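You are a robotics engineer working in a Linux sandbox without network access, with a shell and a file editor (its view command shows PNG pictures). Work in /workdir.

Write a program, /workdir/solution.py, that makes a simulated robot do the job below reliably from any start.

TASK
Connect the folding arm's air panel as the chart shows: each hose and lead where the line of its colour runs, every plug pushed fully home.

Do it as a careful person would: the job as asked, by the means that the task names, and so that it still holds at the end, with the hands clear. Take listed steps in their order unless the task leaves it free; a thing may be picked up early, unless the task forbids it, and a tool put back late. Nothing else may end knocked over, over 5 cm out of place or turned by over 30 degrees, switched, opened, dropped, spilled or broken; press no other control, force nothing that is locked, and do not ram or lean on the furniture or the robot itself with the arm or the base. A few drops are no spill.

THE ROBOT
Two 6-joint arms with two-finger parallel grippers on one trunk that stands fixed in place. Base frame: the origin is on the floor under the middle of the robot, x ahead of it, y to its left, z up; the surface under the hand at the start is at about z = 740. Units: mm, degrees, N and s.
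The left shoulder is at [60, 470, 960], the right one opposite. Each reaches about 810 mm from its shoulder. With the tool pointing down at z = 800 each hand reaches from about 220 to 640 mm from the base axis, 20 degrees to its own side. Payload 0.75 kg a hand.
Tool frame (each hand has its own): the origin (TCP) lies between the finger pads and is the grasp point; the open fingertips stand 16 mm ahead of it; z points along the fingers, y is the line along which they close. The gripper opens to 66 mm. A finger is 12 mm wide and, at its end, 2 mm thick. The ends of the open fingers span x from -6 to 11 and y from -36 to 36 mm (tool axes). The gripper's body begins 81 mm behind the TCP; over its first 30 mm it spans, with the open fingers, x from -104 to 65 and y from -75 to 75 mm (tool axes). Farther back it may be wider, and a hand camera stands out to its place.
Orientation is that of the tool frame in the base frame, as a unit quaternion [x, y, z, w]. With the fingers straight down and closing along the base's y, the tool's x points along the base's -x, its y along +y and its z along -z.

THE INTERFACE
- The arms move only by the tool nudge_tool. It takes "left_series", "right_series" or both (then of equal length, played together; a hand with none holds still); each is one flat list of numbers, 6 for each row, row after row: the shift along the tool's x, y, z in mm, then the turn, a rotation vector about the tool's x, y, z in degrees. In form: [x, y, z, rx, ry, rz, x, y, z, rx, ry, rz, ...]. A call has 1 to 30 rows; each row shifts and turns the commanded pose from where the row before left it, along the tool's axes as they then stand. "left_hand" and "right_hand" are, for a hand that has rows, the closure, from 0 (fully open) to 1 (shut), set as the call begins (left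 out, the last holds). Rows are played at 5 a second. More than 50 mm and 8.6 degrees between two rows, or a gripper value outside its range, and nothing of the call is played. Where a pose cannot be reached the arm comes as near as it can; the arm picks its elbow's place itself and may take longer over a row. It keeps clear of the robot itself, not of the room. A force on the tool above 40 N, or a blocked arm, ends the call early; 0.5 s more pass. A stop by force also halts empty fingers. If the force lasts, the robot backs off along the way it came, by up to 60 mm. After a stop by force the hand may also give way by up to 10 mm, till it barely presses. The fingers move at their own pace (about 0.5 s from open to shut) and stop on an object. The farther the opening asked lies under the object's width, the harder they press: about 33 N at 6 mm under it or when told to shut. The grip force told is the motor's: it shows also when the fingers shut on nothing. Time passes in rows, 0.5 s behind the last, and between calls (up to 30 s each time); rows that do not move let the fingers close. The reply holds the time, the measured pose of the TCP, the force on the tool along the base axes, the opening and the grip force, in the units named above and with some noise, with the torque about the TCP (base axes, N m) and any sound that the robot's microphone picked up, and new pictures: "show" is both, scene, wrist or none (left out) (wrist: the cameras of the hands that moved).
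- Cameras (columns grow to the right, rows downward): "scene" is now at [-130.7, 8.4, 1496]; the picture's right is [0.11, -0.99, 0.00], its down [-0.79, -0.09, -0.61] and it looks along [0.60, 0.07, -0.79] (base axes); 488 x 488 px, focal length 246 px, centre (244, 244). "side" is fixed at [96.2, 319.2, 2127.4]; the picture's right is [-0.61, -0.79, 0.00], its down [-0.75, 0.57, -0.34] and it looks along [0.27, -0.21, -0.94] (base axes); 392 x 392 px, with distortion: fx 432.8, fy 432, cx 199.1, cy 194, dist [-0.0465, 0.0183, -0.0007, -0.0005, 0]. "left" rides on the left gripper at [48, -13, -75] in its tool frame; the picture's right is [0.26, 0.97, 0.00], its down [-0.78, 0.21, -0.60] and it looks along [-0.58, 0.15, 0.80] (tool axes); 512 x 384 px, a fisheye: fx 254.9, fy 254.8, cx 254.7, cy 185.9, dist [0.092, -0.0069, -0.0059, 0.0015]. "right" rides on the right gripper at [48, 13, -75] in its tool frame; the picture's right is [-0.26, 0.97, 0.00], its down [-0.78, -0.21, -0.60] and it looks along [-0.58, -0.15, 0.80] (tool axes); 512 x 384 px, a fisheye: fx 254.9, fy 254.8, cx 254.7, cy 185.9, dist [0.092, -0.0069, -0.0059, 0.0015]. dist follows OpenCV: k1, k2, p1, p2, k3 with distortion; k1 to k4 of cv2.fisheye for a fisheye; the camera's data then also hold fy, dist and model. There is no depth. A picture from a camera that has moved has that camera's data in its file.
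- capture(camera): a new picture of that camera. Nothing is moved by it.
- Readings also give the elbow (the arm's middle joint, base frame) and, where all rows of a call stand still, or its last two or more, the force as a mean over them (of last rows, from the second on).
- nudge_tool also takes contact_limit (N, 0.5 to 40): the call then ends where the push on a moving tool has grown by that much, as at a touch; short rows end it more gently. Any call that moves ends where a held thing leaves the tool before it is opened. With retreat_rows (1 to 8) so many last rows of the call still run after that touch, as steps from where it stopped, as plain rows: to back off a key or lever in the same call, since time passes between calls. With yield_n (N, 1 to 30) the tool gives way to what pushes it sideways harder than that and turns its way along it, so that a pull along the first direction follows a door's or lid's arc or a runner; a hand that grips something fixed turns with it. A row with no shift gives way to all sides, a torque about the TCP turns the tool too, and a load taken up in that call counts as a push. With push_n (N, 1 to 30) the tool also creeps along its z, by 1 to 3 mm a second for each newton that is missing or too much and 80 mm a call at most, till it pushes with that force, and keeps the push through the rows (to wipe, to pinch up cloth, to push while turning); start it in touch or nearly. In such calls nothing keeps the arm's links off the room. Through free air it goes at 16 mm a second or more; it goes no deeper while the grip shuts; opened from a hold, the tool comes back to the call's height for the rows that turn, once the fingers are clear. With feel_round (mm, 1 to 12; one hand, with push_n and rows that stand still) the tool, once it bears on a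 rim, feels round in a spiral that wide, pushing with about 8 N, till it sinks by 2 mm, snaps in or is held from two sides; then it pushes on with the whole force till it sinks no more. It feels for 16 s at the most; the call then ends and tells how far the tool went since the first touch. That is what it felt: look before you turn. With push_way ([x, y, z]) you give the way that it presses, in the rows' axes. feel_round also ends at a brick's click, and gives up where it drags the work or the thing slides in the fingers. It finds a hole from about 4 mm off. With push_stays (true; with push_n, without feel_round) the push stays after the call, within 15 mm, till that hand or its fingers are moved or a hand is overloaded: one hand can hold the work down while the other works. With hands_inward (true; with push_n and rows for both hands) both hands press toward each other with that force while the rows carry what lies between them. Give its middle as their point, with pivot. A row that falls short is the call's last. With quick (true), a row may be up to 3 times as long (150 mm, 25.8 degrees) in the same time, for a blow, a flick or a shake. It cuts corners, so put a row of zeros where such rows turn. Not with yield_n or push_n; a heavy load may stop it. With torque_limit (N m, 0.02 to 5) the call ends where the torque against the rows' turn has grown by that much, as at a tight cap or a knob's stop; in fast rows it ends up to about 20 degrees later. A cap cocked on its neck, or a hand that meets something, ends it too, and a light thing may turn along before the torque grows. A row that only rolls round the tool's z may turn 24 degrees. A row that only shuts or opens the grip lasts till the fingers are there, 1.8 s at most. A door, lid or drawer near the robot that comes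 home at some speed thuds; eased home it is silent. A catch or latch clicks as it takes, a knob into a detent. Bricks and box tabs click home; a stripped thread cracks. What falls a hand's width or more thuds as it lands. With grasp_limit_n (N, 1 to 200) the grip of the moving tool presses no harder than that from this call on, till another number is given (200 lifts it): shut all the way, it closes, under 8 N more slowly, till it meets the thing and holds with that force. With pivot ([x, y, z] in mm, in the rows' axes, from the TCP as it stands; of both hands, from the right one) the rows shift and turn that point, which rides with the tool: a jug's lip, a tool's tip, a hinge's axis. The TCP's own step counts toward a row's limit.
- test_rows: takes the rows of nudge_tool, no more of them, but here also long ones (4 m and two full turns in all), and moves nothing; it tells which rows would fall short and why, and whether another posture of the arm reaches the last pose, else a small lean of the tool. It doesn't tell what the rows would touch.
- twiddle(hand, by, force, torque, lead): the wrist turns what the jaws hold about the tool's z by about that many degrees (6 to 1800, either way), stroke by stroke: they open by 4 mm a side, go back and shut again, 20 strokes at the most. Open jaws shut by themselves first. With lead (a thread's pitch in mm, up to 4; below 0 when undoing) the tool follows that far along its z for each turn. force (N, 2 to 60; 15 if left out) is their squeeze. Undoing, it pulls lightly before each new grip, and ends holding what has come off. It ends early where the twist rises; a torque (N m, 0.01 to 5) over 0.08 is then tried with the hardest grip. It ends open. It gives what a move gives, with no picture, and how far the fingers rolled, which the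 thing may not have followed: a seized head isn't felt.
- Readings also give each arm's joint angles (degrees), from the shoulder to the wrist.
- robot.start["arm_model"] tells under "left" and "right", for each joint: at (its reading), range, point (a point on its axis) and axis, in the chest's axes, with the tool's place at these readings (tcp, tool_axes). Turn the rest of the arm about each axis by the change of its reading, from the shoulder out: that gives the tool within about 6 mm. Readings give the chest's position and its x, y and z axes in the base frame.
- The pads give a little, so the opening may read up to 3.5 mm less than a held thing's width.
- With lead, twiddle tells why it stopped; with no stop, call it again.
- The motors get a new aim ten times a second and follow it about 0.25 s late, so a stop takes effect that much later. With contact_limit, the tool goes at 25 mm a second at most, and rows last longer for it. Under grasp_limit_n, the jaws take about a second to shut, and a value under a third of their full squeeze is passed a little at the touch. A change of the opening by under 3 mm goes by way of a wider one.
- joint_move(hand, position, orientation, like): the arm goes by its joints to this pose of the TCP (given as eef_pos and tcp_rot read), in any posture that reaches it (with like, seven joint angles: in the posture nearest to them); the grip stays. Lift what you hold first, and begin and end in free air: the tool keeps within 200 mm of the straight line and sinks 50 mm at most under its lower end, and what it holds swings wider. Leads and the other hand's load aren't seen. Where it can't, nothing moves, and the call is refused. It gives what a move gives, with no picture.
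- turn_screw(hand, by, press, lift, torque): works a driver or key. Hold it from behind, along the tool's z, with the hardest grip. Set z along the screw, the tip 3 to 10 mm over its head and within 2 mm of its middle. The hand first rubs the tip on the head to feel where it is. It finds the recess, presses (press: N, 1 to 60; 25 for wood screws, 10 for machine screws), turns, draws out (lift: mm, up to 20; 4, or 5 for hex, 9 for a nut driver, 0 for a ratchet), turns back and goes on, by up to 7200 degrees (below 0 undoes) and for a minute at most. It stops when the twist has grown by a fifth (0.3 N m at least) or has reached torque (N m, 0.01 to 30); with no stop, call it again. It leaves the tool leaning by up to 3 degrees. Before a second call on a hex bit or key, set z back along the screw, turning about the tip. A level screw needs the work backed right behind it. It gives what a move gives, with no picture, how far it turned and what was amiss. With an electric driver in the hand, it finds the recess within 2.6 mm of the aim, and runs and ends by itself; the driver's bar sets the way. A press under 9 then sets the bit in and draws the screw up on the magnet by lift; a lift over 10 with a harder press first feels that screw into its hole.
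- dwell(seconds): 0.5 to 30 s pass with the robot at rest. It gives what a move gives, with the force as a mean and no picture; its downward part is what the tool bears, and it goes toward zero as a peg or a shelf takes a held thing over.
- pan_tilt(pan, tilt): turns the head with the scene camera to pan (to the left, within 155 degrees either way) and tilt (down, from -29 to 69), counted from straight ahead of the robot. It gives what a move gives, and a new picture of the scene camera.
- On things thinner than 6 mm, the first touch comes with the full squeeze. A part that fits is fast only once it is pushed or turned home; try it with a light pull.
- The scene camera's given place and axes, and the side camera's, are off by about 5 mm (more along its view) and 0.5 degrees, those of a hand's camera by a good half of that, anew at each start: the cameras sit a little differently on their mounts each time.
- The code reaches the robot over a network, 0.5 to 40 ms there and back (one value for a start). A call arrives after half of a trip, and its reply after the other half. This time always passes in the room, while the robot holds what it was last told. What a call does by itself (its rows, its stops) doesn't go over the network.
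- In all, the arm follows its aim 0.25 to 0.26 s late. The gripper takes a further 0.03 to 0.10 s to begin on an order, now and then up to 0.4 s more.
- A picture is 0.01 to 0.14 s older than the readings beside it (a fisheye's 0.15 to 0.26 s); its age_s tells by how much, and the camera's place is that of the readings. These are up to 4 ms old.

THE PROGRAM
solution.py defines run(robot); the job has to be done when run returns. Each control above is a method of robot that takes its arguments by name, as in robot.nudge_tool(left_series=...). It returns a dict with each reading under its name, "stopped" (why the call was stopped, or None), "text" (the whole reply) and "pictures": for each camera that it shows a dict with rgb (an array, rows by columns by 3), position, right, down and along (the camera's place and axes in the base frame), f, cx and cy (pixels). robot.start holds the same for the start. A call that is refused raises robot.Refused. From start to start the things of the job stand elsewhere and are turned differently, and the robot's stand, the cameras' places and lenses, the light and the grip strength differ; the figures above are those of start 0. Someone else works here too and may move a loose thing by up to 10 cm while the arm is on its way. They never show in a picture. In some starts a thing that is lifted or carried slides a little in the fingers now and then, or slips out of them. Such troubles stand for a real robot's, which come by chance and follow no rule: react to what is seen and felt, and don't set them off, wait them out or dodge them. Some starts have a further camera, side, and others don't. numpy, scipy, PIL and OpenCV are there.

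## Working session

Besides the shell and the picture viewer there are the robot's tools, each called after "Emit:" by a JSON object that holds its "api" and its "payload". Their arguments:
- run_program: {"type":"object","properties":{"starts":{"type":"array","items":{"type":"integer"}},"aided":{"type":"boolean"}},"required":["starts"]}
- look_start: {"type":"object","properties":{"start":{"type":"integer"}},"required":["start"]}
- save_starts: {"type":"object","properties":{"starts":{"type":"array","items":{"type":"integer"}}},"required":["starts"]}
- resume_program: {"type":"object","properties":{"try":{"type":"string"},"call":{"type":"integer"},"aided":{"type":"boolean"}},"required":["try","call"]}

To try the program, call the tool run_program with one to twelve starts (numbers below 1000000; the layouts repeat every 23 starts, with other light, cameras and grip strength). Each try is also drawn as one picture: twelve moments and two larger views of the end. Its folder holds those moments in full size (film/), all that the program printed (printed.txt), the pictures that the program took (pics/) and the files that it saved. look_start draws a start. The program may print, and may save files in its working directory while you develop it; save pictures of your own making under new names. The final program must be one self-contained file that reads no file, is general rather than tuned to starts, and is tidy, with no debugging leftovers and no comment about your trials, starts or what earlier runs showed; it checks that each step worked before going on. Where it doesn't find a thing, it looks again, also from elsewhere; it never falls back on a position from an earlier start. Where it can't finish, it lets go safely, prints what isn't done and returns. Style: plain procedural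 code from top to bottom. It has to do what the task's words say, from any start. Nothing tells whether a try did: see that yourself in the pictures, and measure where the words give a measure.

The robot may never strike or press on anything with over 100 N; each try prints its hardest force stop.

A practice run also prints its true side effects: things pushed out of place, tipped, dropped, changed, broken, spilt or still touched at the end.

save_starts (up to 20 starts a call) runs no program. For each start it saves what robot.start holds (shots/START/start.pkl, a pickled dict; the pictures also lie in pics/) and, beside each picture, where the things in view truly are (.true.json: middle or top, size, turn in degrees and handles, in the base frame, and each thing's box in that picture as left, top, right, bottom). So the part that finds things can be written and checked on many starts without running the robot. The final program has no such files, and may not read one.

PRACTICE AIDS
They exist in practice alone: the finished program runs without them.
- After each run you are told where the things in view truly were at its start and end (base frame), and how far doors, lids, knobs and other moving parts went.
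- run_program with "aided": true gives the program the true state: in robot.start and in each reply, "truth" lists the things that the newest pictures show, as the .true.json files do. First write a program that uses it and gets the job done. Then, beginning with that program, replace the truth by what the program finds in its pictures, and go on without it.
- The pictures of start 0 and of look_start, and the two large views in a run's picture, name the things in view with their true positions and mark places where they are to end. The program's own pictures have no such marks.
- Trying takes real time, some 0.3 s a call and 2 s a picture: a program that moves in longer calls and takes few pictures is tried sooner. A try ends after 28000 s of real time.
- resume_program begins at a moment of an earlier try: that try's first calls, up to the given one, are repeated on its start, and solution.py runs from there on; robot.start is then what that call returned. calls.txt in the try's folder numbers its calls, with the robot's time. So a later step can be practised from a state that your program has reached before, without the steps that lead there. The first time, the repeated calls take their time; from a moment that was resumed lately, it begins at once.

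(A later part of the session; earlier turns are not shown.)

```bash
cd /workdir; cat src/20* src/30*
```

```text
# ---------------------------------------------------------------- cameras

# Tints beside that of the table: log(red / green), log(blue / green).
TINT = {"red": (0.95, 0.03), "green": (-0.7, -0.35), "blue": (-0.54, 0.69), "yellow": (0.12, -0.95),
        "brass": (0.25, -0.8)}


def view_of(picture):
    u, _, v = np.linalg.svd(np.array([picture["right"], picture["down"], picture["along"]], float).T)
    return dict(picture, axes=u @ v, position=np.array(picture["position"], float),
                image=np.asarray(picture["rgb"], np.float32))


def true_view(side, view, q, offset, mount):
    """A hand camera's view as it truly is, for so much offset of the joints and of its mount."""
    (p0, p1), (r0, r1) = forward(side, np.array([q, q + offset]))
    return dict(view, position=p1 + r1 @ ((view["position"] - p0) @ r0 + mount[:3]),
                axes=r1 @ spin(mount[3:]) @ r0.T @ view["axes"])


def moved_view(view, change):
    return dict(view, position=view["position"] + change[:3], axes=spin(change[3:]) @ view["axes"])


def look(job, side):
    arm = job[side]
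    given = view_of(job["robot"].capture(camera=side)["pictures"][side])
    q = read_joints(job["reading"], side)
    view = true_view(side, given, q, arm["offset"], arm["mount"])
    view["taken"] = side, {key: value for key, value in given.items() if key not in ("image", "rgb")}, q
    view["table"] = arm["table"] = table_colour(view, arm["table"])
    return view


def lens(view, angle):
    k, a2 = view["dist"], angle * angle
    return 1 + a2 * (k[0] + a2 * (k[1] + a2 * (k[2] + a2 * k[3])))


def project(view, points):
    p = (points - view["position"]) @ view["axes"]
    if view.get("model") == "fisheye":
        off = np.hypot(p[..., 0], p[..., 1]) + 1e-9
        angle = np.minimum(np.arctan2(off, p[..., 2]), 1.5)
        scale = angle * lens(view, angle) / off
    else:
        scale = 1 / np.maximum(p[..., 2], 1e-3)
    return np.stack([view["cx"] + view["f"] * scale * p[..., 0],
                     view["cy"] + view.get("fy", view["f"]) * scale * p[..., 1]], -1)


def sight(view, pixels):
    """Directions in which pixels of a hand's camera look."""
    xy = (np.asarray(pixels, float) - [view["cx"], view["cy"]]) / [view["f"], view["fy"]]
    off = length(xy)[..., None] + 1e-9
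    angle = off
    for _ in range(10):
        angle = off / lens(view, angle)
    return np.concatenate([xy / off * np.sin(angle), np.cos(angle)], -1) @ view["axes"].T


def read(image, pixels):
    pixels = pixels.astype(np.float32)
    return cv2.remap(image, pixels[..., 0], pixels[..., 1], cv2.INTER_LINEAR)


def in_picture(view, pixels, margin=3):
    height, width = view["image"].shape[:2]
    return np.all((pixels > margin) & (pixels < np.array([width, height]) - 1 - margin), axis=-1)


def level_grid(centre, reach, step):
    """Points of a level square: rows run along x, columns along y."""
    ticks = np.arange(-int(reach / step), int(reach / step) + 1) * step
    x, y = np.meshgrid(ticks, ticks, indexing="ij")
    return centre + np.stack([x, y, 0 * x], -1)


def table_colour(view, otherwise):
    """The colour of the lit table, against which all other colours are judged."""
    pixels = project(view, level_grid(np.array([480.0, 0, TABLE_Z]), 600, 6)[65:140])
    colours = read(view["image"], pixels)[in_picture(view, pixels, 20)] + 4
    tint = np.log(colours / colours[:, 1:2])
    colours = colours[(np.abs(tint[:, 0] - 0.07) < 0.2) & (np.abs(tint[:, 2] + 0.22) < 0.17) & (colours[:, 1] > 80)]
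    if len(colours) < 200:
        return otherwise
    return np.median(colours[colours[:, 1] >= 0.7 * np.percentile(colours[:, 1], 80)], axis=0)


def likeness(view, colour):
    """For each pixel, from 0 to 1, how well it matches a colour."""
    if colour not in view:
        light = np.log((cv2.GaussianBlur(view["image"], (0, 0), 0.7) + 4) / view["table"])
        a, b = light[..., 0] - light[..., 1], light[..., 2] - light[..., 1]
        if colour == "black":
            strength, purity = (1.5 * (b - a) - light[..., 2] - 0.65) / 0.55, (0.45 - np.hypot(a, b - 0.15)) / 0.15
        else:
            ta, tb = np.array(TINT[colour]) / np.sum(np.square(TINT[colour]))
            along, across = a * ta + b * tb, np.abs(a * tb - b * ta)
            strength, purity = (along - 0.2) / 0.4, (0.2 + 0.4 * along - across) / 0.15
        view[colour] = np.float32(np.clip(strength, 0, 1) * np.clip(purity, 0, 1))
    return view[colour]


# ---------------------------------------------------------------- plugs
# A plug is given by its colour, the middle of its barrel's front face and its axis, which points along the pin.

BARREL, TAIL = 28.0, 10.0
HOSE, LEAD = {"radius": 7.5, "pin": 14.0}, {"radius": 6.5, "pin": 10.0}
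KIND = {"red": HOSE, "green": HOSE, "blue": HOSE, "yellow": LEAD, "black": LEAD}


def middle_of(plug):
    return plug["face"] - BARREL / 2 * plug["axis"]


def outline(eye, face, axis, radius):
    """Points on the outline of barrels as seen from a place, and the outward direction at each."""
    face, axis = face[..., None, :], axis[..., None, :]
    height = np.sum((eye - face) * axis, -1, keepdims=True)
    toward = eye - face - height * axis
    cos = np.minimum(radius / length(toward)[..., None], 0.9)
    toward = unit(toward)
    across = np.cross(axis, toward)
    points, normals = [], []
    for hand in (-1, 1):
        normal = cos * toward + hand * np.sqrt(1 - cos**2) * across
        points.append(face + radius * normal - np.linspace(2, BARREL - 2, 12)[:, None] * axis)
        normals.append(normal + 0 * points[-1])
    ends = ((face, axis, height, [-56, -46, -36, -12, 12, 36, 46, 56]),
            (face - BARREL * axis, -axis, -BARREL - height, [-60, -55, -50, -45, 45, 50, 55, 60]))
    for end, outward, beyond, angles in ends:
        angles = np.radians(angles)[:, None]
        rim = -np.cos(angles) * np.clip(beyond * cos / radius / 0.3, -1, 1) * toward + np.sin(angles) * across
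        points.append(end + radius * rim)
        sight_line = unit(points[-1] - eye)
        normals.append(unit(outward - np.sum(outward * sight_line, -1, keepdims=True) * sight_line))
    return np.concatenate(points, -2), np.concatenate(normals, -2)


def cover(view, colour, faces, axes, gap):
    """For many guessed poses: how much the colour fills the barrel and ends within a gap of its outline."""
    points, normals = outline(view["position"], faces, axes, KIND[colour]["radius"])
    inside, outside = (read(likeness(view, colour), project(view, points + k * normals)) for k in (-gap, gap))
    return (inside - outside).mean(-1)


def find_edges(view, colour, face, axis, reach):
    """Near each point of a barrel's outline, the pixel at which its colour ends."""
    points, normals = outline(view["position"], face, axis, KIND[colour]["radius"])
    pixels = project(view, points)
    outward = unit(project(view, points + 0.1 * normals) - pixels)
    steps = np.arange(-reach - 2.5, reach + 2.6, 0.25)
    line = pixels[:, None] + steps[:, None] * outward[:, None]
    profile = np.mean([read(view["image"], line + k * outward[:, None, ::-1] * [1, -1]) for k in (-1, 0, 1)], axis=0)
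    match = read(likeness(view, colour), line)
    drop = match[:, :-20] - match[:, 20:]
    slope = length(ndimage.gaussian_filter1d(profile, 2.8, axis=1, order=1))[:, 10:-10]
    best = np.argmax(np.sqrt(slope) * drop * np.exp(-0.5 * (steps[10:-10] / reach)**2), axis=1)
    rows, light = np.arange(len(points)), profile**2
    share = np.einsum("nsc,nc->ns", light, unit(light[rows, best + 18] - light[rows, best + 2]))
    rise = ndimage.gaussian_filter1d(share, 2.8, axis=1, order=1)[:, 10:-10]
    for _ in range(5):
        best = np.clip(best, 1, rise.shape[1] - 2)
        before, top, after = (rise[rows, best + k] for k in (-1, 0, 1))
        offset = steps[10:-10][best] + 0.125 * (after - before) / np.maximum(2 * top - before - after, 1e-6)
        found = (top >= np.maximum(before, after)) & (slope[rows, best] > 1) & (drop[rows, best] > 0.35)
        best = best + np.argmax([before, top, after], axis=0) - 1
    return pixels + offset[:, None] * outward, outward, found & in_picture(view, pixels)


def fit_plug(view, colour, face, axis, doubt):
    """Fit a plug's outline to a picture. doubt(face, axis) gives the misfit with what is known besides.
    The plug's share is the part of its outline that the picture confirms."""
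    tilts = np.linalg.svd(axis[None])[2][1:]
    middle = face - BARREL / 2 * axis

    def pose(x):
        turned = unit(axis + x[3:] @ tilts / 20)
        return middle + x[:3] + BARREL / 2 * turned, turned

    def gaps(x):
        points = outline(view["position"], *pose(x), KIND[colour]["radius"])[0]
        return np.sum((project(view, points) - spots) * outward, -1)[found]

    def misfit(x):
        gap = gaps(x)
        return np.r_[np.sign(gap) * np.sqrt(np.log1p((gap / slack)**2)) * slack / 0.35, doubt(*pose(x)), x / 50]

    x = np.zeros(5)
    for reach, slack in ((5, 2.0), (4, 1.5), (3, 1.0), (2, 0.5)):
        spots, outward, found = find_edges(view, colour, *pose(x), reach)
        x = least_squares(misfit, x, max_nfev=15).x
    face, axis = pose(x)
    return {"colour": colour, "face": face, "axis": axis, "share": np.sum(np.abs(gaps(x)) < 0.9) / len(found)}


def refit_plug(view, plug, axes, shifts, turns):
    """Find a plug again that may have shifted along the given axes and turned about them by up to so much."""
    ticks = [np.linspace(-most, most, 2 * int(most / step) + 1) * (most >= step)
             for most, step in zip(np.r_[shifts, turns], [1.4, 1.4, 1.4, 6, 6, 6])]
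    tries = np.array(lattice(*ticks)).T
    pointers = spin(tries[:, 3:] @ axes.T) @ plug["axis"]
    faces = middle_of(plug) + tries[:, :3] @ axes.T + BARREL / 2 * pointers
    best = np.argmax(cover(view, plug["colour"], faces, pointers, 1.3) - 0.03 * length(tries / np.r_[shifts, turns]))

    def doubt(face, axis):
        shifted, turned = face - BARREL / 2 * axis - middle_of(plug), np.degrees(np.cross(plug["axis"], axis))
        return 2 * np.r_[shifted @ axes / shifts, turned @ axes / turns]

    return fit_plug(view, plug["colour"], faces[best], pointers[best], doubt)


def pointing(view, colour, face, axis):
    """Evidence, from -2 to 2, that the pin is at the front of a guessed pose and the cable at its rear."""
    across = unit(np.cross(axis, face - view["position"]))

    def along(name, distances, spread):
        points = face + np.multiply.outer(distances, axis)[:, None] + np.multiply.outer(spread, across)
        return read(likeness(view, name), project(view, points)).max(1).mean()

    near, far, spread = np.array([4.0, 6, 8]), TAIL + np.array([5.0, 8, 11, 14]), np.arange(-3.0, 4.0)
    if KIND[colour] is HOSE:
        mark = along("brass", near + 3, [-1, 1]) - along("brass", -BARREL - near - 3, [-1, 1])
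    else:
        mark = along("black", -BARREL - near, [-1, 1]) - along("black", near + 1, [0])
    return mark + along(colour, -BARREL - far, spread) - along(colour, far, spread)


def plug_among(view, colour, middles, axes, doubts):
    """The plug that fits the best of many guessed poses, or None. doubts are those of its height and its slope."""
    scores = cover(view, colour, middles + BARREL / 2 * axes, axes, 2.0) if len(middles) else [0]
    if max(scores) < 0.45:
        return None
    middle, axis = middles[np.argmax(scores)], axes[np.argmax(scores)]
    if pointing(view, colour, middle + BARREL / 2 * axis, axis) < 0:
        axis = -axis
    plug = fit_plug(view, colour, middle + BARREL / 2 * axis, axis,
                    lambda f, a: np.array([f[2] - BARREL / 2 * a[2] - middle[2], a[2] - axis[2]]) / doubts)
    return plug if plug["share"] > 0.5 + doubts[0] / 20 and pointing(view, colour, plug["face"], plug["axis"]) > 0.3 else None


def find_plugs(view, colour, possible):
    """The loose plugs of a colour in a hand camera's view. possible(points) tells where one may be."""
    radius = KIND[colour]["radius"]
    depth = cv2.GaussianBlur(cv2.distanceTransform(np.uint8(likeness(view, colour) > 0.42), cv2.DIST_L2, 5), (0, 0), 1)
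    rows, columns = np.nonzero((depth > 2.5) & (depth == cv2.dilate(depth, np.ones((9, 9)))))
    rays = sight(view, np.stack([columns, rows], -1))
    ranges = (TABLE_Z + radius - view["position"][2]) / np.minimum(rays[:, 2], -0.01)
    girth = depth[rows, columns] * ranges / view["f"] / radius
    plugs = []
    for k in np.nonzero((girth > 0.5) & (girth < 1.9) & (ranges < 480))[0]:
        for heights, slopes, doubts in (([0], [0], [1, 0.01]), ([12, 28, 45], [0, -20, -40], [3, 0.05])):
            shift, heading, height, slope = lattice([-7.0, -3.5, 0, 3.5, 7], np.arange(0, 360, 10.0), heights, slopes)
            axes = direction(heading, slope)
            middles = view["position"] + rays[k] * (ranges[k] + height / rays[k, 2])[:, None] + shift[:, None] * axes
            allowed = possible(middles)
            plug = plug_among(view, colour, middles[allowed], axes[allowed], doubts)
            if plug and possible(middle_of(plug)):
                plugs.append(plug)
                break
    plugs.sort(key=lambda plug: -plug["share"] + (plug["face"][2] - TABLE_Z) / 100)
    spots = [project(view, middle_of(plug)) for plug in plugs]
    size = [view["f"] / length(middle_of(plug) - view["position"]) for plug in plugs]
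    return [plug for k, plug in enumerate(plugs) if all(length(spots[k] - spot) > 12 * size[k] for spot in spots[:k])]
```

```bash
cd /workdir; cat src/40* src/50* src/60*
```

```text
# ---------------------------------------------------------------- panel
# The panel's pose is the x and y of its socket COIL and its turn about z.

SOCKET_Z = TABLE_Z + 44.5
# Places of the sockets on the panel, from COIL: toward the back, toward the left.
SOCKETS = {"COIL": (0, 0), "B": (0, 64), "A": (0, 112), "P": (0, 160), "OUT": (0, 238.2),
           "ARM": (122.6, -8.2), "HOME": (122.6, 33.8), "BEAM": (122.6, 75.8),
           "UP": (122.6, 174), "SW": (122.6, 231), "DOWN": (122.6, 288)}


def on_panel(panel, back, left, z=SOCKET_Z):
    return np.array([panel[0], panel[1], z]) + np.stack([back, left, 0 * back], -1) @ turn("z", panel[2]).T


def in_panel(panel, points):
    return (points - [panel[0], panel[1], 0]) @ turn("z", panel[2])


def socket_place(panel, name):
    return on_panel(panel, *SOCKETS[name])


def ring_map(view, centre, reach, step):
    """For each point of a level grid: how well the edges round it run like those of a socket's rings."""
    top = read(view["image"], project(view, level_grid(centre, reach, step)))
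    top = cv2.GaussianBlur(top, (0, 0), 0.5 / step)
    gx, gy = (cv2.Sobel(top, cv2.CV_32F, *order) / (8 * step) for order in ((1, 0), (0, 1)))
    energy = (gx * gx + gy * gy).sum(2) + 60
    y, x, _ = np.moveaxis(level_grid(np.zeros(3), 12, step), -1, 0)
    r = np.hypot(x, y) + 1e-6
    weight = np.exp(-(r - 9.4)**2 / 1.5) + 1.5 * np.exp(-((r - 4.6) / 1.8)**4)
    weight /= weight.sum() * r**2
    return (cv2.filter2D((gx * gx - gy * gy).sum(2) / energy, -1, weight * (x * x - y * y))
            + cv2.filter2D((2 * gx * gy).sum(2) / energy, -1, weight * 2 * x * y))


def find_rings(view, centre, reach, step):
    """The pixels at the middle of all that looks like a socket."""
    score = ring_map(view, centre, reach, step)
    grid = level_grid(centre, reach, step)
    peaks = (score > 0.4) & (score == cv2.dilate(score, np.ones((21, 21))))
    i, j = np.nonzero(peaks[1:-1, 1:-1]) + np.ones((2, 1), int)
    fine = [(c - a) / np.maximum(2 * (2 * score[i, j] - a - c), 1e-6)
            for a, c in ((score[i - 1, j], score[i + 1, j]), (score[i, j - 1], score[i, j + 1]))]
    pixels = project(view, grid[i, j] + step * np.stack(fine + [0 * i], -1))
    return pixels[in_picture(view, pixels, 6)]


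def match_rings(view, places, rings, doubt):
    """The likeliest pairing of sockets with rings, for a view whose pose is in doubt by so much."""
    expected = project(view, places)
    slopes = np.stack([project(moved_view(view, 0.01 * e), places) - expected for e in np.eye(6)], -1) / 0.01
    gaps = rings[None] - expected[:, None]
    best = (0.0, [])
    for first in np.ndindex(*gaps.shape[:2]):
        change, spread, pairs, merit, pair = np.zeros(6), np.diag(doubt**2), [], 0.0, first
        while True:
            scatter = slopes @ spread @ slopes.transpose(0, 2, 1) + 2.0**2 * np.eye(2)
            left = gaps - (slopes @ change)[:, None]
            surprise = np.einsum("srj,sjk,srk->sr", left, np.linalg.inv(scatter), left)
            for socket, ring in pairs:
                surprise[socket], surprise[:, ring] = np.inf, np.inf
            if pairs:
                pair = np.unravel_index(surprise.argmin(), surprise.shape)
            if surprise[pair] > 14:
                break
            gain = spread @ slopes[pair[0]].T @ np.linalg.inv(scatter[pair[0]])
            change, spread = change + gain @ left[pair], spread - gain @ slopes[pair[0]] @ spread
            merit += 15 - surprise[pair]
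            pairs.append(pair)
        best = max(best, (merit, pairs))
    return best[1]


def locate(view, panel, names, doubt):
    """Correct a view's pose by the sockets that it shows. Gives the view and the pixels of those sockets."""
    doubt, change, seen = np.array(doubt, float), np.zeros(6), {}
    for share, step in ((1.0, 0.8), (0.3, 0.55)):
        moved = moved_view(view, change)
        near = [name for name in names if in_picture(moved, project(moved, socket_place(panel, name)), -90 * share)]
        places = np.array([socket_place(panel, name) for name in near]).reshape(-1, 3)
        rings = find_rings(moved, on_panel(panel, 61, 140), 205, step)
        pairs = match_rings(moved, places, rings, share * doubt)
        if not pairs:
            break
        which, ring = np.array(pairs).T
        seen = {near[k]: rings[n] for k, n in pairs}
        change = least_squares(lambda x: np.r_[np.ravel(project(moved_view(view, x), places[which]) - rings[ring]) / 0.3,
                                               x / doubt], change, loss="soft_l1").x
    return moved_view(view, change), seen


def calibrate(job):
    """Fit the panel's pose and the arms' offsets to all sockets that the hands' cameras have seen."""
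    doubts = np.array([0.6, 0.6, 0.6, 3, 3, 3, 2, 2, 2, 0.3, 0.3, 0.3])

    def misfit(x):
        arms = dict(zip(SIGN, x[3:].reshape(2, 12)))
        parts = [arm / doubts for arm in arms.values()]
        for (side, given, q), rings in job["sightings"]:
            view = true_view(side, given, q, arms[side][:6], arms[side][6:])
            places = on_panel(x[:3], *np.array([SOCKETS[name] for name in rings]).T)
            size = np.linalg.norm(places - view["position"], axis=1, keepdims=True) / view["f"]
            parts.append(np.ravel((project(view, places) - list(rings.values())) * size) / np.sqrt(len(rings)) / 0.6)
        return np.concatenate(parts)

    start = np.concatenate([job["panel"]] + [np.r_[job[side]["offset"], job[side]["mount"]] for side in SIGN])
    x = least_squares(misfit, start, loss="soft_l1", max_nfev=12).x
    job["panel"] = x[:3]
    for side, arm in zip(SIGN, x[3:].reshape(2, 12)):
        job[side]["offset"], job[side]["mount"] = arm[:6], arm[6:]


def guess_panel(view):
    """The panel's rough pose, from its yellow control box as the head sees it, or None."""
    grid = level_grid(np.array([550.0, 0, SOCKET_Z - 15]), 400, 4)
    yellow = read(likeness(view, "yellow"), project(view, grid)) > 0.6
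    boxes = cv2.boxFilter(yellow.astype(np.float32), -1, (31, 15)) - cv2.boxFilter(yellow.astype(np.float32), -1, (61, 45))
    boxes = cv2.GaussianBlur(boxes, (0, 0), 2)
    middle = grid[np.unravel_index(boxes.argmax(), boxes.shape)]
    return np.r_[middle[:2] - SOCKETS["HOME"], 0] if boxes.max() > 0.25 else None


# ---------------------------------------------------------------- room to move
# Boxes on the table, in the panel's axes: from and to toward the back, from and to toward the left, top, and how
# far the front leans back for each mm of height.

PLATE = (-50, 175, -45, 322, 744, 0)
BLOCKS = [(-29, 22, -25, 305, 785, 0), (90, 153, -30, 305, 785, 0), (-18, 45, 265, 301, 800, 0)]
# Balls that fill the hand, in the tool's axes: x, y, z, radius. A finger's y counts from its pad.
FINGER = np.array([[0, 1, 10, 4], [0, 4, -6, 8], [0, 8, -25, 13], [0, 13, -50, 19], [0, 17, -72, 22]])
BODY = np.array([[0, -50, -105, 26], [0, 0, -105, 26], [0, 50, -105, 26], [48, -13, -92, 20], [48, 13, -92, 20],
                 [-50, 0, -125, 24], [-88, -10, -122, 22], [-88, 10, -122, 22], [0, 0, -150, 36], [0, 0, -200, 40]])


def distance_to(panel, boxes, points):
    back, left, z = np.moveaxis(in_panel(panel, points)[..., None], -2, 0)
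    near, far, right_end, left_end, top, slope = np.array(boxes, float).T
    gaps = np.maximum(near + slope * (z - TABLE_Z) - back, back - far), np.maximum(right_end - left, left - left_end), z - top
    return np.sqrt(sum(gap.clip(0)**2 for gap in gaps)).min(-1)


def standing(job):
    """The boxes of the panel's blocks, the chart and the plugs that are home."""
    return BLOCKS + job["chart"] + [(back - 8, back + 8, left - 8, left + 8, SOCKET_Z + BARREL + TAIL + 8, 0)
                                    for back, left in (SOCKETS[name] for name in job["home"])]


def clearance(job, place, axes, width):
    """The room left round the hand at tool poses: to the panel, its plugs, the table and what stands about it.
    The fingers' ends need less, so that their room counts threefold."""
    finger = FINGER + [0, width / 2, 0, 0]
    balls = np.vstack([finger, finger * [1, -1, 1, 1], BODY])
    points = place[..., None, :] + balls[:, :3] @ np.swapaxes(axes, -1, -2)
    x, _, z = np.moveaxis(points, -1, 0)
    things = distance_to(job["panel"], standing(job), points)
    table = np.where(balls[:, 2] < -80, z - TABLE_Z, np.inf)
    own_stand = np.hypot((x - 180).clip(0), (z - 835).clip(0))
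    far_side = np.hypot((735 - x).clip(0), (z - 850).clip(0))
    room = np.min([things, table, own_stand, far_side], axis=0) - balls[:, 3]
    return np.min(room * np.where(balls[:, 2] > -30, 3, 1), axis=-1)


def trouble(job, side, place, axes, width):
    """What speaks against coming down on tool poses from above: infinite where it can't be done."""
    cost = np.maximum(strain(inverse(side, place, axes)), strain(inverse(side, place + HOVER * UP, axes)))
    able = np.isfinite(cost)
    room = clearance(job, place[able], axes[able], width)
    cost[able] += np.where(room > -1, 8 * np.exp(-room / 7), np.inf)
    return cost


def travel(job, side, goal, height):
    """Go to a posture, turning the wrist evenly and keeping the tool at a height on the way."""
    if not job[side]["sure"]:
        take_aim(job, side, joints(job, side))
    q = joints(job, side)
    (p0, p1), _ = forward(side, np.array([q, goal]))
    count = int(max(length(p1 - p0) / 30, np.abs(goal - q).max() / 7)) + 2
    shares = np.linspace(0, 1, count + 1)[1:, None]
    bulge = np.minimum(5 * np.minimum(shares, 1 - shares), 1) * min(length(p1 - p0) / 100 + count / 20, 1)
    line = p0 + shares * (p1 - p0)
    line += bulge * (height - line[:, 2:]).clip(0) * UP
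    best = -np.inf, None
    for detour in (0, 40, 80):
        path = q + shares * (goal - q)
        for _ in range(6):
            path = np.array([nudged(side, *pair, 3) for pair in zip(path, line + bulge * [-detour, 0, detour / 3])])
            path[:, 2] = np.maximum(path[:, 2], JOINT_RANGE[0, 2] - 3)
        room = min(clearance(job, *forward(side, path), job[side]["width"]).min(), 15) - detour / 20
        best = max(best, (room, list(path)), key=lambda way: way[0])
    say_if(best[0] < 8, "  travel", side, goal.round(), count, "room %.0f" % best[0])
    return follow(job, side, best[1])


# ---------------------------------------------------------------- looking about

EYE, GAZE = np.array([48.0, 0, -75]), unit(np.array([-0.3, 0, 1]))
TABLE = level_grid(np.array([480.0, 0, TABLE_Z + 3]), 600, 5)[60:175]
ABOVE_CABLES = 940.0


def viewing(side, target, distance, off_heading, lean, roll):
    """Postures in which a hand's camera sees a place just above its fingers."""
    heading = bearing(target - shoulder(side)) + SIGN[side] * off_heading
    axes = leaning(heading, lean) @ turn("z", SIGN[side] * roll)
    return inverse(side, target - axes @ (EYE + distance * GAZE), axes)


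def use_arm(job, side):
    """Park the other arm, so that this one has the table to itself."""
    for other in SIGN:
        if other != side and np.abs(joints(job, other) - PARKED).max() > 8:
            park(job, other)


def swing_to(job, side, q):
    if not take_aim(job, side, q):
        travel(job, side, q, ABOVE_CABLES)


def park(job, side):
    travel(job, side, PARKED, ABOVE_CABLES)
    take_aim(job, side, PARKED)


def survey_panel(job, side):
    """Look at the sockets from postures that differ in each joint of the wrist. Gives the number of good views."""
    good = 0
    for look_from in ((240, 0, 15, 0), (240, -55, 40, 0), (240, 55, 45, 0), (230, 0, 20, 90), (230, 40, 40, 160),
                      (230, -35, 30, 130)):
        middle = on_panel(job["panel"], 50, 134)
        targets = middle + np.arange(20, 200, 20)[:, None] * unit((shoulder(side) - middle) * LEVEL)
        postures = [q for q in viewing(side, targets, *look_from) if q[2] > 50 and np.isfinite(strain(q))]
        if postures:
            swing_to(job, side, postures[0])
            view = look(job, side)
            doubt = (12, 12, 6, 3, 3, 3) if job["sightings"] else (30, 30, 6, 3, 3, 6)
            rings = locate(view, job["panel"], SOCKETS, doubt)[1]
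            if len(rings) >= 4:
                job["sightings"].append((view["taken"], rings))
                calibrate(job)
                good += 1
            say_if(len(rings) < 6, "survey", side, postures[0].round(), len(rings))
    swing_to(job, side, PARKED)
    return good


def find_panel(job):
    """Find the panel with the head, turning it if need be, and measure it with both hands."""
    for side in SIGN:
        swing_to(job, side, PARKED)
    for pan, tilt in ((0, 45), (15, 55), (-15, 35)):
        view = view_of(job["robot"].pan_tilt(pan=pan, tilt=tilt)["pictures"]["scene"])
        view["table"] = table_colour(view, job["left"]["table"])
        job["panel"], job["sightings"] = guess_panel(view), []
        if job["panel"] is not None and all(survey_panel(job, side) >= 3 for side in SIGN):
            return True
    return False


def loose_places(job, colour):
    """A test of where a loose plug of a colour may be: not in anything that stands there, nor on the like colour."""
    solid = standing(job) + [PLATE[:4] + (800, 0)] * (colour == "black")

    def possible(points):
        x, y, z = np.moveaxis(points, -1, 0)
        within = (x > 190) & (x < 790) & (np.abs(y) < 650) & (z > TABLE_Z - 8) & (z < 830)
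        return within & (distance_to(job["panel"], solid, points) > 3)

    return possible


def note_cables(job, view):
    """Mark on a map of the table where cables lie, as far as the view shows it."""
    pixels = project(view, TABLE)
    seen = in_picture(view, pixels) & (length(TABLE - view["position"]) < 450)
    seen &= read(likeness(view, "black"), pixels) < 0.2
    for colour, marks in job["cables"].items():
        marks[seen] = read(likeness(view, colour), pixels)[seen] > 0.4


def look_down(job, target):
    """Take a picture of a place on the table with the arm that does so at most ease."""
    off_heading, lean = lattice([-40, -20, 0, 20, 40], [0, 15, 30, 45])
    ways = []
    for side in SIGN:
        postures = viewing(side, target, 290, off_heading, lean, 0)
        cost = strain(postures) + (lean / 20)**2 + (off_heading / 30)**2 + length(target - shoulder(side)) / 100
        cost += 100 * (clearance(job, *forward(side, postures), 66) < 20)
        ways.append((cost.min(), side, postures[cost.argmin()]))
    cost, side, q = min(ways)
    if cost > 100:
        return None
    use_arm(job, side)
    job[side]["width"] = 66
    travel(job, side, q, ABOVE_CABLES)
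    view = look(job, side)
    note_cables(job, view)
    return view


def measure_chart(job, views):
    """Boxes round the two halves of the chart, from where the views show paper behind the panel."""
    back, left = np.meshgrid(np.arange(190.0, 350, 4), np.arange(-200.0, 520, 10))
    paper = np.zeros(back.shape, bool)
    for view in views:
        light = np.log((read(view["image"], project(view, on_panel(job["panel"], back, left, TABLE_Z))) + 4) / view["table"])
        paper |= (light[..., 2] - light[..., 0] > 0.08) & (light[..., 2] > 0)
    paper = ndimage.binary_opening(paper, np.ones((3, 4)))
    feet, lefts = back[0, paper.argmax(1)][paper.any(1)], left[paper.any(1), 0]
    if len(feet) > 15:
        at_foot = feet < np.percentile(feet, 25) + 35
        feet, lefts = feet[at_foot], lefts[at_foot]
        middle = (lefts[0] + lefts[-1]) / 2
        job["chart"] = [(np.median(feet[lefts < middle]), 500, middle - 220, middle, 1010, 0.45),
                        (np.median(feet[lefts >= middle]), 500, middle, middle + 220, 1010, 0.45)]
    say("chart", job["chart"], len(feet))


def search(job, colour, hint):
    """Look for the loose plugs of a colour from the hinted place outward, and give those of each view."""
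    x, y = lattice([290, 420, 550, 660], np.arange(-420, 421, 210))
    targets = sorted(np.stack([x, y, TABLE_Z + 0 * x], -1), key=lambda target: length(target - hint))
    for target in [hint * LEVEL + TABLE_Z * UP] + targets:
        view = look_down(job, target)
        plugs = find_plugs(view, colour, loose_places(job, colour)) if view else []
        say("search", colour, target.round(), shown(plugs), tplugs(job["robot"], colour))
        yield plugs
```

```bash
cd /workdir; cat src/70* src/80* src/90*
```

```text
# ---------------------------------------------------------------- planning
# A grip is (about, bank, lean): the fingers lean toward the pin (about 0) or the cable (about 180) with the camera
# on top, and are banked about the plug's axis. Only a plug held at a good lean toward its pin can be plugged in.

HOVER, GAP = 70.0, 8.0
BANKS = (0, 12, -12, 22, -22)
PLUGGING_GRIPS = [(0, bank, lean) for bank in BANKS for lean in (45, 39)]
MOVING_GRIPS = [(about, bank, lean) for about in (0, 180) for bank in BANKS for lean in (35, 20, 5, -10)]


def grip_pose(plug, style):
    """The tool's pose for a grip. The more it leans, the farther back it is, so that the face stands out."""
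    about, bank, lean = style
    axis = plug["axis"]
    axes = (turn("z", bearing(axis)) @ turn("y", -rise_of(axis)) @ turn("x", bank)
            @ leaning(about, lean) @ turn("z", 180))
    back = lean / 10 if about == 0 else 0
    return middle_of(plug) - back * axis - (16 - KIND[plug["colour"]]["radius"]) * axes[..., 2], axes


def grip_cost(job, side, plugs, style):
    """What speaks against gripping plugs, given by arrays of poses, in a style."""
    width = 2 * (KIND[plugs["colour"]]["radius"] + GAP)
    return trouble(job, side, *grip_pose(plugs, style), width) + (style[1] / 13)**2 + 1.5 * (style[2] in (39, -10))


def some(plugs, which):
    return dict(plugs, face=plugs["face"][which], axis=plugs["axis"][which])


def seen_from(place, axes, plug):
    return dict(plug, face=(plug["face"] - place) @ axes, axis=plug["axis"] @ axes)


def carried_by(place, axes, held):
    return dict(held, face=place + axes @ held["face"], axis=axes @ held["axis"])


def lies_flat(plug):
    return abs(rise_of(plug["axis"])) < 5 and middle_of(plug)[2] < TABLE_Z + KIND[plug["colour"]]["radius"] + 6


def upright_pose(held, face, heading):
    """Tool poses that stand a held plug upright with its face at a place."""
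    axes = leaning(heading, np.degrees(np.arctan2(held["axis"][0], held["axis"][2])))
    return face - axes @ held["face"], axes


def best_heading(job, side, held, socket):
    """The cost and the heading of the best way to put a held plug into a socket."""
    headings = np.arange(-180.0, 180.0, 4.0)
    place, axes = upright_pose(held, socket_place(job["panel"], socket), headings)
    cost = trouble(job, side, place, axes, 2 * KIND[held["colour"]]["radius"] + 10)
    return cost.min(), headings[cost.argmin()]


def plugging_cost(job, side, colour, style, socket):
    sample = {"colour": colour, "face": np.zeros(3), "axis": direction(0.0)}
    return best_heading(job, side, seen_from(*grip_pose(sample, style), sample), socket)[0]


def anchor_of(job, plug):
    """The place that a plug's cable ties it to: the socket of its other end, or else the cable's bight."""
    taken = [name for name in WIRING[plug["colour"]] if name in job["home"]]
    return socket_place(job["panel"], taken[0]) if taken else plug["face"] - 150 * plug["axis"]


def free_places(job, plug):
    """Poses on the table that a plug's cable lets it take, the cost of each, and how far each turns the plug
    from pointing away from its anchor."""
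    colour, anchor = plug["colour"], anchor_of(job, plug)
    x, y, heading = lattice(np.arange(250, 680, 20), np.arange(-460, 461, 20), np.arange(0, 360, 15))
    middles, axes = np.stack([x, y, TABLE_Z + KIND[colour]["radius"] + 0 * x], -1), direction(heading)
    away = (middles - anchor) * LEVEL
    turned = np.degrees(np.arccos(np.clip(np.sum(unit(away) * axes, -1), -1, 1)))
    cable = length(away) + turned / 2 - np.clip(length((middle_of(plug) - anchor) * LEVEL), 170, 210)
    fit = np.nonzero(cable < 90)[0]
    room = np.min([distance_to(job["panel"], [PLATE] + job["chart"], middles[fit] + k * axes[fit])
                   for k in (-45, 0, 25)], axis=0)
    fit, room = fit[room > 15], room[room > 15]
    others = sum(marks for name, marks in job["cables"].items() if name != colour)
    crowd = ndimage.gaussian_filter(np.float32(others), 4)[tuple(np.int32((middles[fit] - TABLE[0, 0])[:, :2].T / 5))]
    cost = (4 * np.exp(-(room - 15) / 15) + np.exp(cable[fit] / 35) + 60 * crowd
            + length(middles[fit] - middle_of(plug)) / 120)
    return some({"colour": colour, "face": middles + BARREL / 2 * axes, "axis": axes}, fit), cost, turned[fit]


def plan_for(job, plug, socket):
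    """The cheapest plan for a plug: the arm and its grip, and if that won't do for the socket, a place where the
    same hand leans over to a grip that will, or where the plug is left for another try."""
    colour = plug["colour"]
    endings = {(side, style): plugging_cost(job, side, colour, style, socket)
               for side in SIGN for style in PLUGGING_GRIPS[:2]}
    plans = [{"cost": endings[side, (0, 0, style[2])] + grip_cost(job, side, some(plug, None), style)[0],
              "side": side, "style": style} for side in SIGN for style in PLUGGING_GRIPS]
    plans = [plan for plan in plans if lies_flat(plug) and np.isfinite(plan["cost"])]
    if min((plan["cost"] for plan in plans), default=np.inf) < 8:
        return min(plans, key=lambda plan: plan["cost"])
    places, costs, turned = free_places(job, plug)
    natural = np.nonzero(turned < 20)[0]
    ways = [(side, then, costs + grip_cost(job, side, places, then) + turned / 90 + ending + 3)
            for (side, then), ending in endings.items() if np.isfinite(ending)]
    retaking = [ending + grip_cost(job, side, some(places, natural), (0, 0, lean))
                for (side, _), ending in endings.items() for lean in (20, 5)]
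    ways += [(side, None, np.full(len(costs), np.inf)) for side in SIGN]
    for side, then, total in ways:
        if not then:
            total[natural] = costs[natural] + 2 * np.min(retaking, axis=0) + 16
        best = np.argsort(total)[:300]
        for style in MOVING_GRIPS[:len(MOVING_GRIPS) // 2] if then and len(best) else MOVING_GRIPS * bool(len(best)):
            taking = grip_cost(job, side, some(plug, None), style)[0]
            if np.isfinite(taking):
                cost = taking + total[best] + grip_cost(job, side, some(places, best), (style[0], 0, style[2]))
                plans.append({"cost": cost.min(), "side": side, "style": style, "then": then,
                              "via": some(places, best[cost.argmin()])})
    return min(plans, key=lambda plan: plan["cost"], default={"cost": np.inf})


# ---------------------------------------------------------------- handling

ABOVE_PLUGS = 870.0


def holds(job, side, colour):
    return -3.5 < opening(job, side) - 2 * KIND[colour]["radius"] < 1.5


def refit_held(job, side, view, held, doubts):
    """The pose of a plug in the fingers, as the picture shows it. doubts are those of its depth and its length."""
    place, axes = tool(job, side)
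    pointer = held["axis"]
    own_axes = axes @ np.array([np.cross([0, 1, 0], pointer), [0, 1, 0], pointer]).T
    plug = refit_plug(view, carried_by(place, axes, held), own_axes, np.insert(doubts, 1, 1.2), np.array([1.5, 1, 1]))
    found = seen_from(place, axes, plug)
    say("  held", inhand(found), doubts, found["share"])
    return dict(found, axis=held["axis"]) if found["share"] > 0.2 else held


def let_go(job, side, width):
    """Open the fingers, draw them back along their length and go up."""
    grip(job, side, width)
    place, axes = tool(job, side)
    slide(job, side, place - 30 * axes[:, 2] + 8 * UP, axes, step=10)
    lift(job, side, 50)


def close_on(job, side, plug, style):
    """Set the open fingers right about a plug that lies between them, grip it and lift it. Gives its pose in the
    hand, or None."""
    colour, lower, level = plug["colour"], 3.0, np.inf
    for last in (False, False, False, True):
        plug = refit_plug(look(job, side), plug, np.eye(3), np.array([7, 7, 3]), np.array([1, 1, 12]))
        (place, axes), here = grip_pose(plug, style), tool(job, side)[0]
        off = (place - here) @ turn("z", bearing(plug["axis"]))
        say(" close", shown([plug]), "off", off, "z %.1f" % here[2], force(job, side))
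        beside, high = abs(off[0]) > 2.5 or abs(off[1]) > 5, off[2] < -2 and here[2] < level - 1
        if plug["share"] < 0.3 or last or not (beside or high):
            break
        if beside:
            slide(job, side, place + 7 * UP, axes, learn=True)
        lower, level = (lower, level) if beside else (lower + 3, here[2])
        slide(job, side, place - lower * UP, axes, step=6)
    if plug["share"] < 0.3 or abs(off[0]) > 5 or abs(off[1]) > 6:
        let_go(job, side, job[side]["width"] + 8)
        return None
    held = seen_from(*tool(job, side), plug)
    held.update(face=held["face"] * [1, 0, 1], axis=unit(held["axis"] * [1, 0, 1]))
    stop = grip(job, side, 0)
    say(" grip", opening(job, side), inhand(held), force(job, side))
    if stop or not holds(job, side, colour):
        let_go(job, side, 2 * (KIND[colour]["radius"] + GAP))
        return None
    lift(job, side, HOVER)
    return refit_held(job, side, look(job, side), held, [1.5, 7]) if holds(job, side, colour) else None


def pick(job, side, plug, style):
    """Grip a lying plug and lift it. Gives its pose in the hand, or None."""
    colour = plug["colour"]
    use_arm(job, side)
    place, axes = grip_pose(plug, style)
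    above = unit(UP - axes[2, 1] * axes[:, 1])
    job[side]["width"] = 56
    travel(job, side, inverse(side, place + HOVER * above, axes), ABOVE_CABLES - 40)
    possible = loose_places(job, colour)
    near = find_plugs(look(job, side), colour, lambda p: possible(p) & (length(p - middle_of(plug)) < 25))
    say(" near", shown(near))
    if not near or not np.isfinite(grip_cost(job, side, some(near[0], None), style)[0]):
        return None
    job[side]["width"] = 2 * (KIND[colour]["radius"] + GAP)
    place, axes = grip_pose(near[0], style)
    settle(job, side, place + 22 * above, axes, 2.5)
    plug = refit_plug(look(job, side), near[0], np.eye(3), np.array([6, 6, 4]), np.array([1, 1, 12]))
    say(" over", shown([plug]))
    if plug["share"] < 0.35:
        lift(job, side, HOVER)
        return None
    place, axes = grip_pose(plug, style)
    slide(job, side, place - 3 * above, axes, step=8)
    return close_on(job, side, plug, style)


def set_down(job, side, held, there, style):
    """Bring a held plug down on the table. Tells whether it is still held."""
    axes = grip_pose(there, (style[0], 0, style[2]))[1]
    place = middle_of(there) - axes @ middle_of(held)
    travel(job, side, inverse(side, place + HOVER * UP, axes), ABOVE_PLUGS - 20)
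    if holds(job, side, held["colour"]):
        slide(job, side, place + 15 * UP, axes, learn=True)
        slide(job, side, place - 3 * UP, axes, step=8)
    say(" set down", tool(job, side)[0] - place, force(job, side), tplugs(job["robot"], held["colour"]))
    return holds(job, side, held["colour"])


def lean_over(job, side, held, style):
    """Loosen the fingers about a plug on the table, lean them over and grip it anew."""
    colour = held["colour"]
    plug = carried_by(*tool(job, side), held)
    plug = dict(plug, face=plug["face"] * LEVEL + (TABLE_Z + KIND[colour]["radius"]) * UP, axis=unit(plug["axis"] * LEVEL))
    grip(job, side, 2 * KIND[colour]["radius"] + 4)
    place, axes = grip_pose(plug, style)
    slide(job, side, place - 2 * UP, axes)
    return close_on(job, side, plug, style)


def socket_as_seen(job, view, socket):
    """Where a socket lies for the arm that took a picture, whatever error that arm has left. None if it isn't seen."""
    free = [name for name in SOCKETS if name not in job["home"]]
    better, rings = locate(view, job["panel"], free, (3, 3, 1.5, 0.7, 0.7, 0.7))
    place = view["position"] + view["axes"] @ better["axes"].T @ (socket_place(job["panel"], socket) - better["position"])
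    say("  socket", place - socket_place(job["panel"], socket), len(rings), socket in rings)
    return place, socket in rings


def face_off(job, side, held, target):
    return carried_by(*tool(job, side), held)["face"] - target


def press(job, side, place, axes, most):
    """Press straight down from a pose, step by step, till the plug snaps in or the force is there."""
    for depth in (12, 22, 32, 42, 52, 62):
        stop = follow(job, side, [inverse(side, place - depth * UP, axes)])
        say("  press", depth, tool(job, side)[0] - place, spin_of(tool(job, side)[1] @ axes.T), force(job, side))
        if stop or "snap" in job["heard"] or job["reading"][side + "_contact_force"][2] > most:
            break
    follow(job, side, [joints(job, side)])


def dab(job, side, held, target, heading):
    """Lower an upright plug on to a socket, correcting the way in steps, and bear down lightly."""
    place, axes = upright_pose(held, target + KIND[held["colour"]]["pin"] * UP, heading)
    for height in (11, 7, 3):
        slide(job, side, place + height * UP, axes, learn=True)
    say("  dab", tool(job, side)[0] - place, tplugs(job["robot"], held["colour"]))
    slide(job, side, place - 9 * UP, axes, step=4)
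    say("  dabbed", tool(job, side)[0] - place, force(job, side), tplugs(job["robot"], held["colour"]))


def seat(job, side, held, target, heading):
    """Push home a plug whose pin has entered its socket, gripping it higher if need be. Tells whether it is home."""
    for _ in range(3):
        press(job, side, *upright_pose(held, target + face_off(job, side, held, target) * LEVEL, heading), 26)
        place, axes = tool(job, side)
        held = dict(held, face=held["face"] - (face_off(job, side, held, target) * LEVEL) @ axes)
        held = refit_held(job, side, look(job, side), held, [0.5, 7])
        proud = face_off(job, side, held, target)[2]
        say("  proud %.1f" % proud, job["heard"], force(job, side), tplugs(job["robot"], held["colour"]))
        if "snap" in job["heard"] or proud < 0.7:
            return True
        grip(job, side, 2 * KIND[held["colour"]]["radius"] + 5)
        lift(job, side, 4)
        grip(job, side, 0)
        held = dict(held, face=held["face"] + (place - tool(job, side)[0]) @ axes)
    return False


def plug_in(job, side, held, socket):
    """Carry a held plug to a socket and push it home. Tells whether it is home; if not, it may still be held."""
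    colour = held["colour"]
    pin = KIND[colour]["pin"]
    cost, heading = best_heading(job, side, held, socket)
    say(" plug in", socket, side, "cost %.1f" % cost, heading)
    if not np.isfinite(cost):
        return False
    target = socket_place(job["panel"], socket)
    travel(job, side, inverse(side, *upright_pose(held, target + (pin + 42) * UP, heading)), ABOVE_PLUGS)
    if holds(job, side, colour):
        view = look(job, side)
        held, target = refit_held(job, side, view, held, [1.5, 7]), socket_as_seen(job, view, socket)[0]
        slide(job, side, *upright_pose(held, target + (pin + 15) * UP, heading), learn=True)
        view = look(job, side)
        held, target = refit_held(job, side, view, held, [1.5, 7]), socket_as_seen(job, view, socket)[0]
    job["heard"] = ""
    for _ in range(6):
        if not holds(job, side, colour):
            return False
        dab(job, side, held, target, heading)
        off = face_off(job, side, held, target)
        if off[2] < pin - 3.5 and length(off[:2]) < 5:
            home = seat(job, side, held, target, heading)
            let_go(job, side, 2 * KIND[colour]["radius"] + 12)
            return home
        view = look(job, side)
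        seen, there = socket_as_seen(job, view, socket)
        target = seen if there else target
        touching = dict(held, face=held["face"] + ((pin - 0.3 - face_off(job, side, held, target)[2]) * UP) @ tool(job, side)[1])
        held = refit_held(job, side, view, touching, [5, 0.5])
        say("  touched", face_off(job, side, held, target))
        lift(job, side, 14)
    lift(job, side, 40)
    return False


# ---------------------------------------------------------------- the job

def new_job(robot):
    job = {"robot": robot, "reading": robot.start, "home": [], "hints": {}, "heard": "",
           "chart": [(200, 500, -150, 450, 1010, 0.45)],
           "cables": {colour: np.zeros(TABLE.shape[:2]) for colour in WIRING if colour != "black"}}
    for side in SIGN:
        job[side] = {"aim": read_joints(robot.start, side), "sure": False, "width": 66, "learnt": np.zeros((2, 6)),
                     "offset": np.zeros(6), "mount": np.zeros(6), "table": np.array([190.0, 175.0, 150.0])}
    return job


def survey_table(job):
    """Note where the chart stands and where the cables and their plugs lie."""
    places = ((210, 0), (110, -170), (-90, -130), (-130, 140), (-70, 400), (110, 440), (210, 290))
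    views = [look_down(job, on_panel(job["panel"], back, left, TABLE_Z)) for back, left in places]
    say("cal", job["panel"], *[job[side][k] for side in SIGN for k in ("offset", "mount")])
    measure_chart(job, [view for view in (views[0], views[-1]) if view])
    for colour in WIRING:
        plugs = [plug for view in views if view for plug in find_plugs(view, colour, loose_places(job, colour))]
        if plugs:
            job["hints"][colour] = middle_of(max(plugs, key=lambda plug: plug["share"]))
        say("table", shown(plugs))


def next_move(job, colour, failures):
    """The loose plug to take next, its socket and the plan for it, or None."""
    free = [name for name in WIRING[colour] if name not in job["home"]]
    for plugs in search(job, colour, job["hints"].get(colour, socket_place(job["panel"], WIRING[colour][0]))):
        moves = []
        for plug in plugs:
            failed = sum(length(middle_of(plug) - place) < 15 for place in failures)
            socket = min(free, key=lambda name: length(socket_place(job["panel"], name) - plug["face"]))
            plan = plan_for(job, plug, socket)
            if failed < 2 and np.isfinite(plan["cost"]):
                moves.append(dict(plan, plug=plug, socket=socket, cost=plan["cost"] + 8 * failed))
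        if moves:
            return min(moves, key=lambda move: move["cost"])
    return None


def make_move(job, move):
    """Take a plug and bring it on as planned. Tells whether the plug was taken."""
    side, plug, style, socket = (move[key] for key in ("side", "plug", "style", "socket"))
    colour = plug["colour"]
    job["hints"][colour] = middle_of(plug)
    held = pick(job, side, plug, style)
    if held is None:
        return False
    if "via" in move:
        plug = move["via"]
        job["hints"][colour] = middle_of(plug)
        if not set_down(job, side, held, plug, style) or not move["then"]:
            let_go(job, side, 40)
            return True
        style = move["then"]
        held = lean_over(job, side, held, style)
    if held and plug_in(job, side, held, socket):
        job["home"].append(socket)
        anchor = socket_place(job["panel"], socket)
        job["hints"][colour] = anchor + 170 * unit((middle_of(move["plug"]) - anchor) * LEVEL)
    elif held and holds(job, side, colour):
        set_down(job, side, held, plug, style)
        let_go(job, side, 40)
    return True


def connect(job, colour):
    """Plug in both ends of one cable."""
    failures = []
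    for _ in range(8):
        move = None if set(WIRING[colour]) <= set(job["home"]) else next_move(job, colour, failures)
        if move is None:
            return
        say("PLAN", colour, move["socket"], "%.1f" % move["cost"], move["side"], move["style"], "via" in move and (shown([move["via"]]), move["then"]), "t", job["reading"]["t"])
        if not make_move(job, move):
            failures.append(middle_of(move["plug"]))


def connect_all(job):
    for colour in WIRING:
        connect(job, colour)
    for side in SIGN:
        park(job, side)


def run(robot):
    job = new_job(robot)
    if find_panel(job):
        survey_table(job)
        connect_all(job)
    print("home:", job["home"])
```

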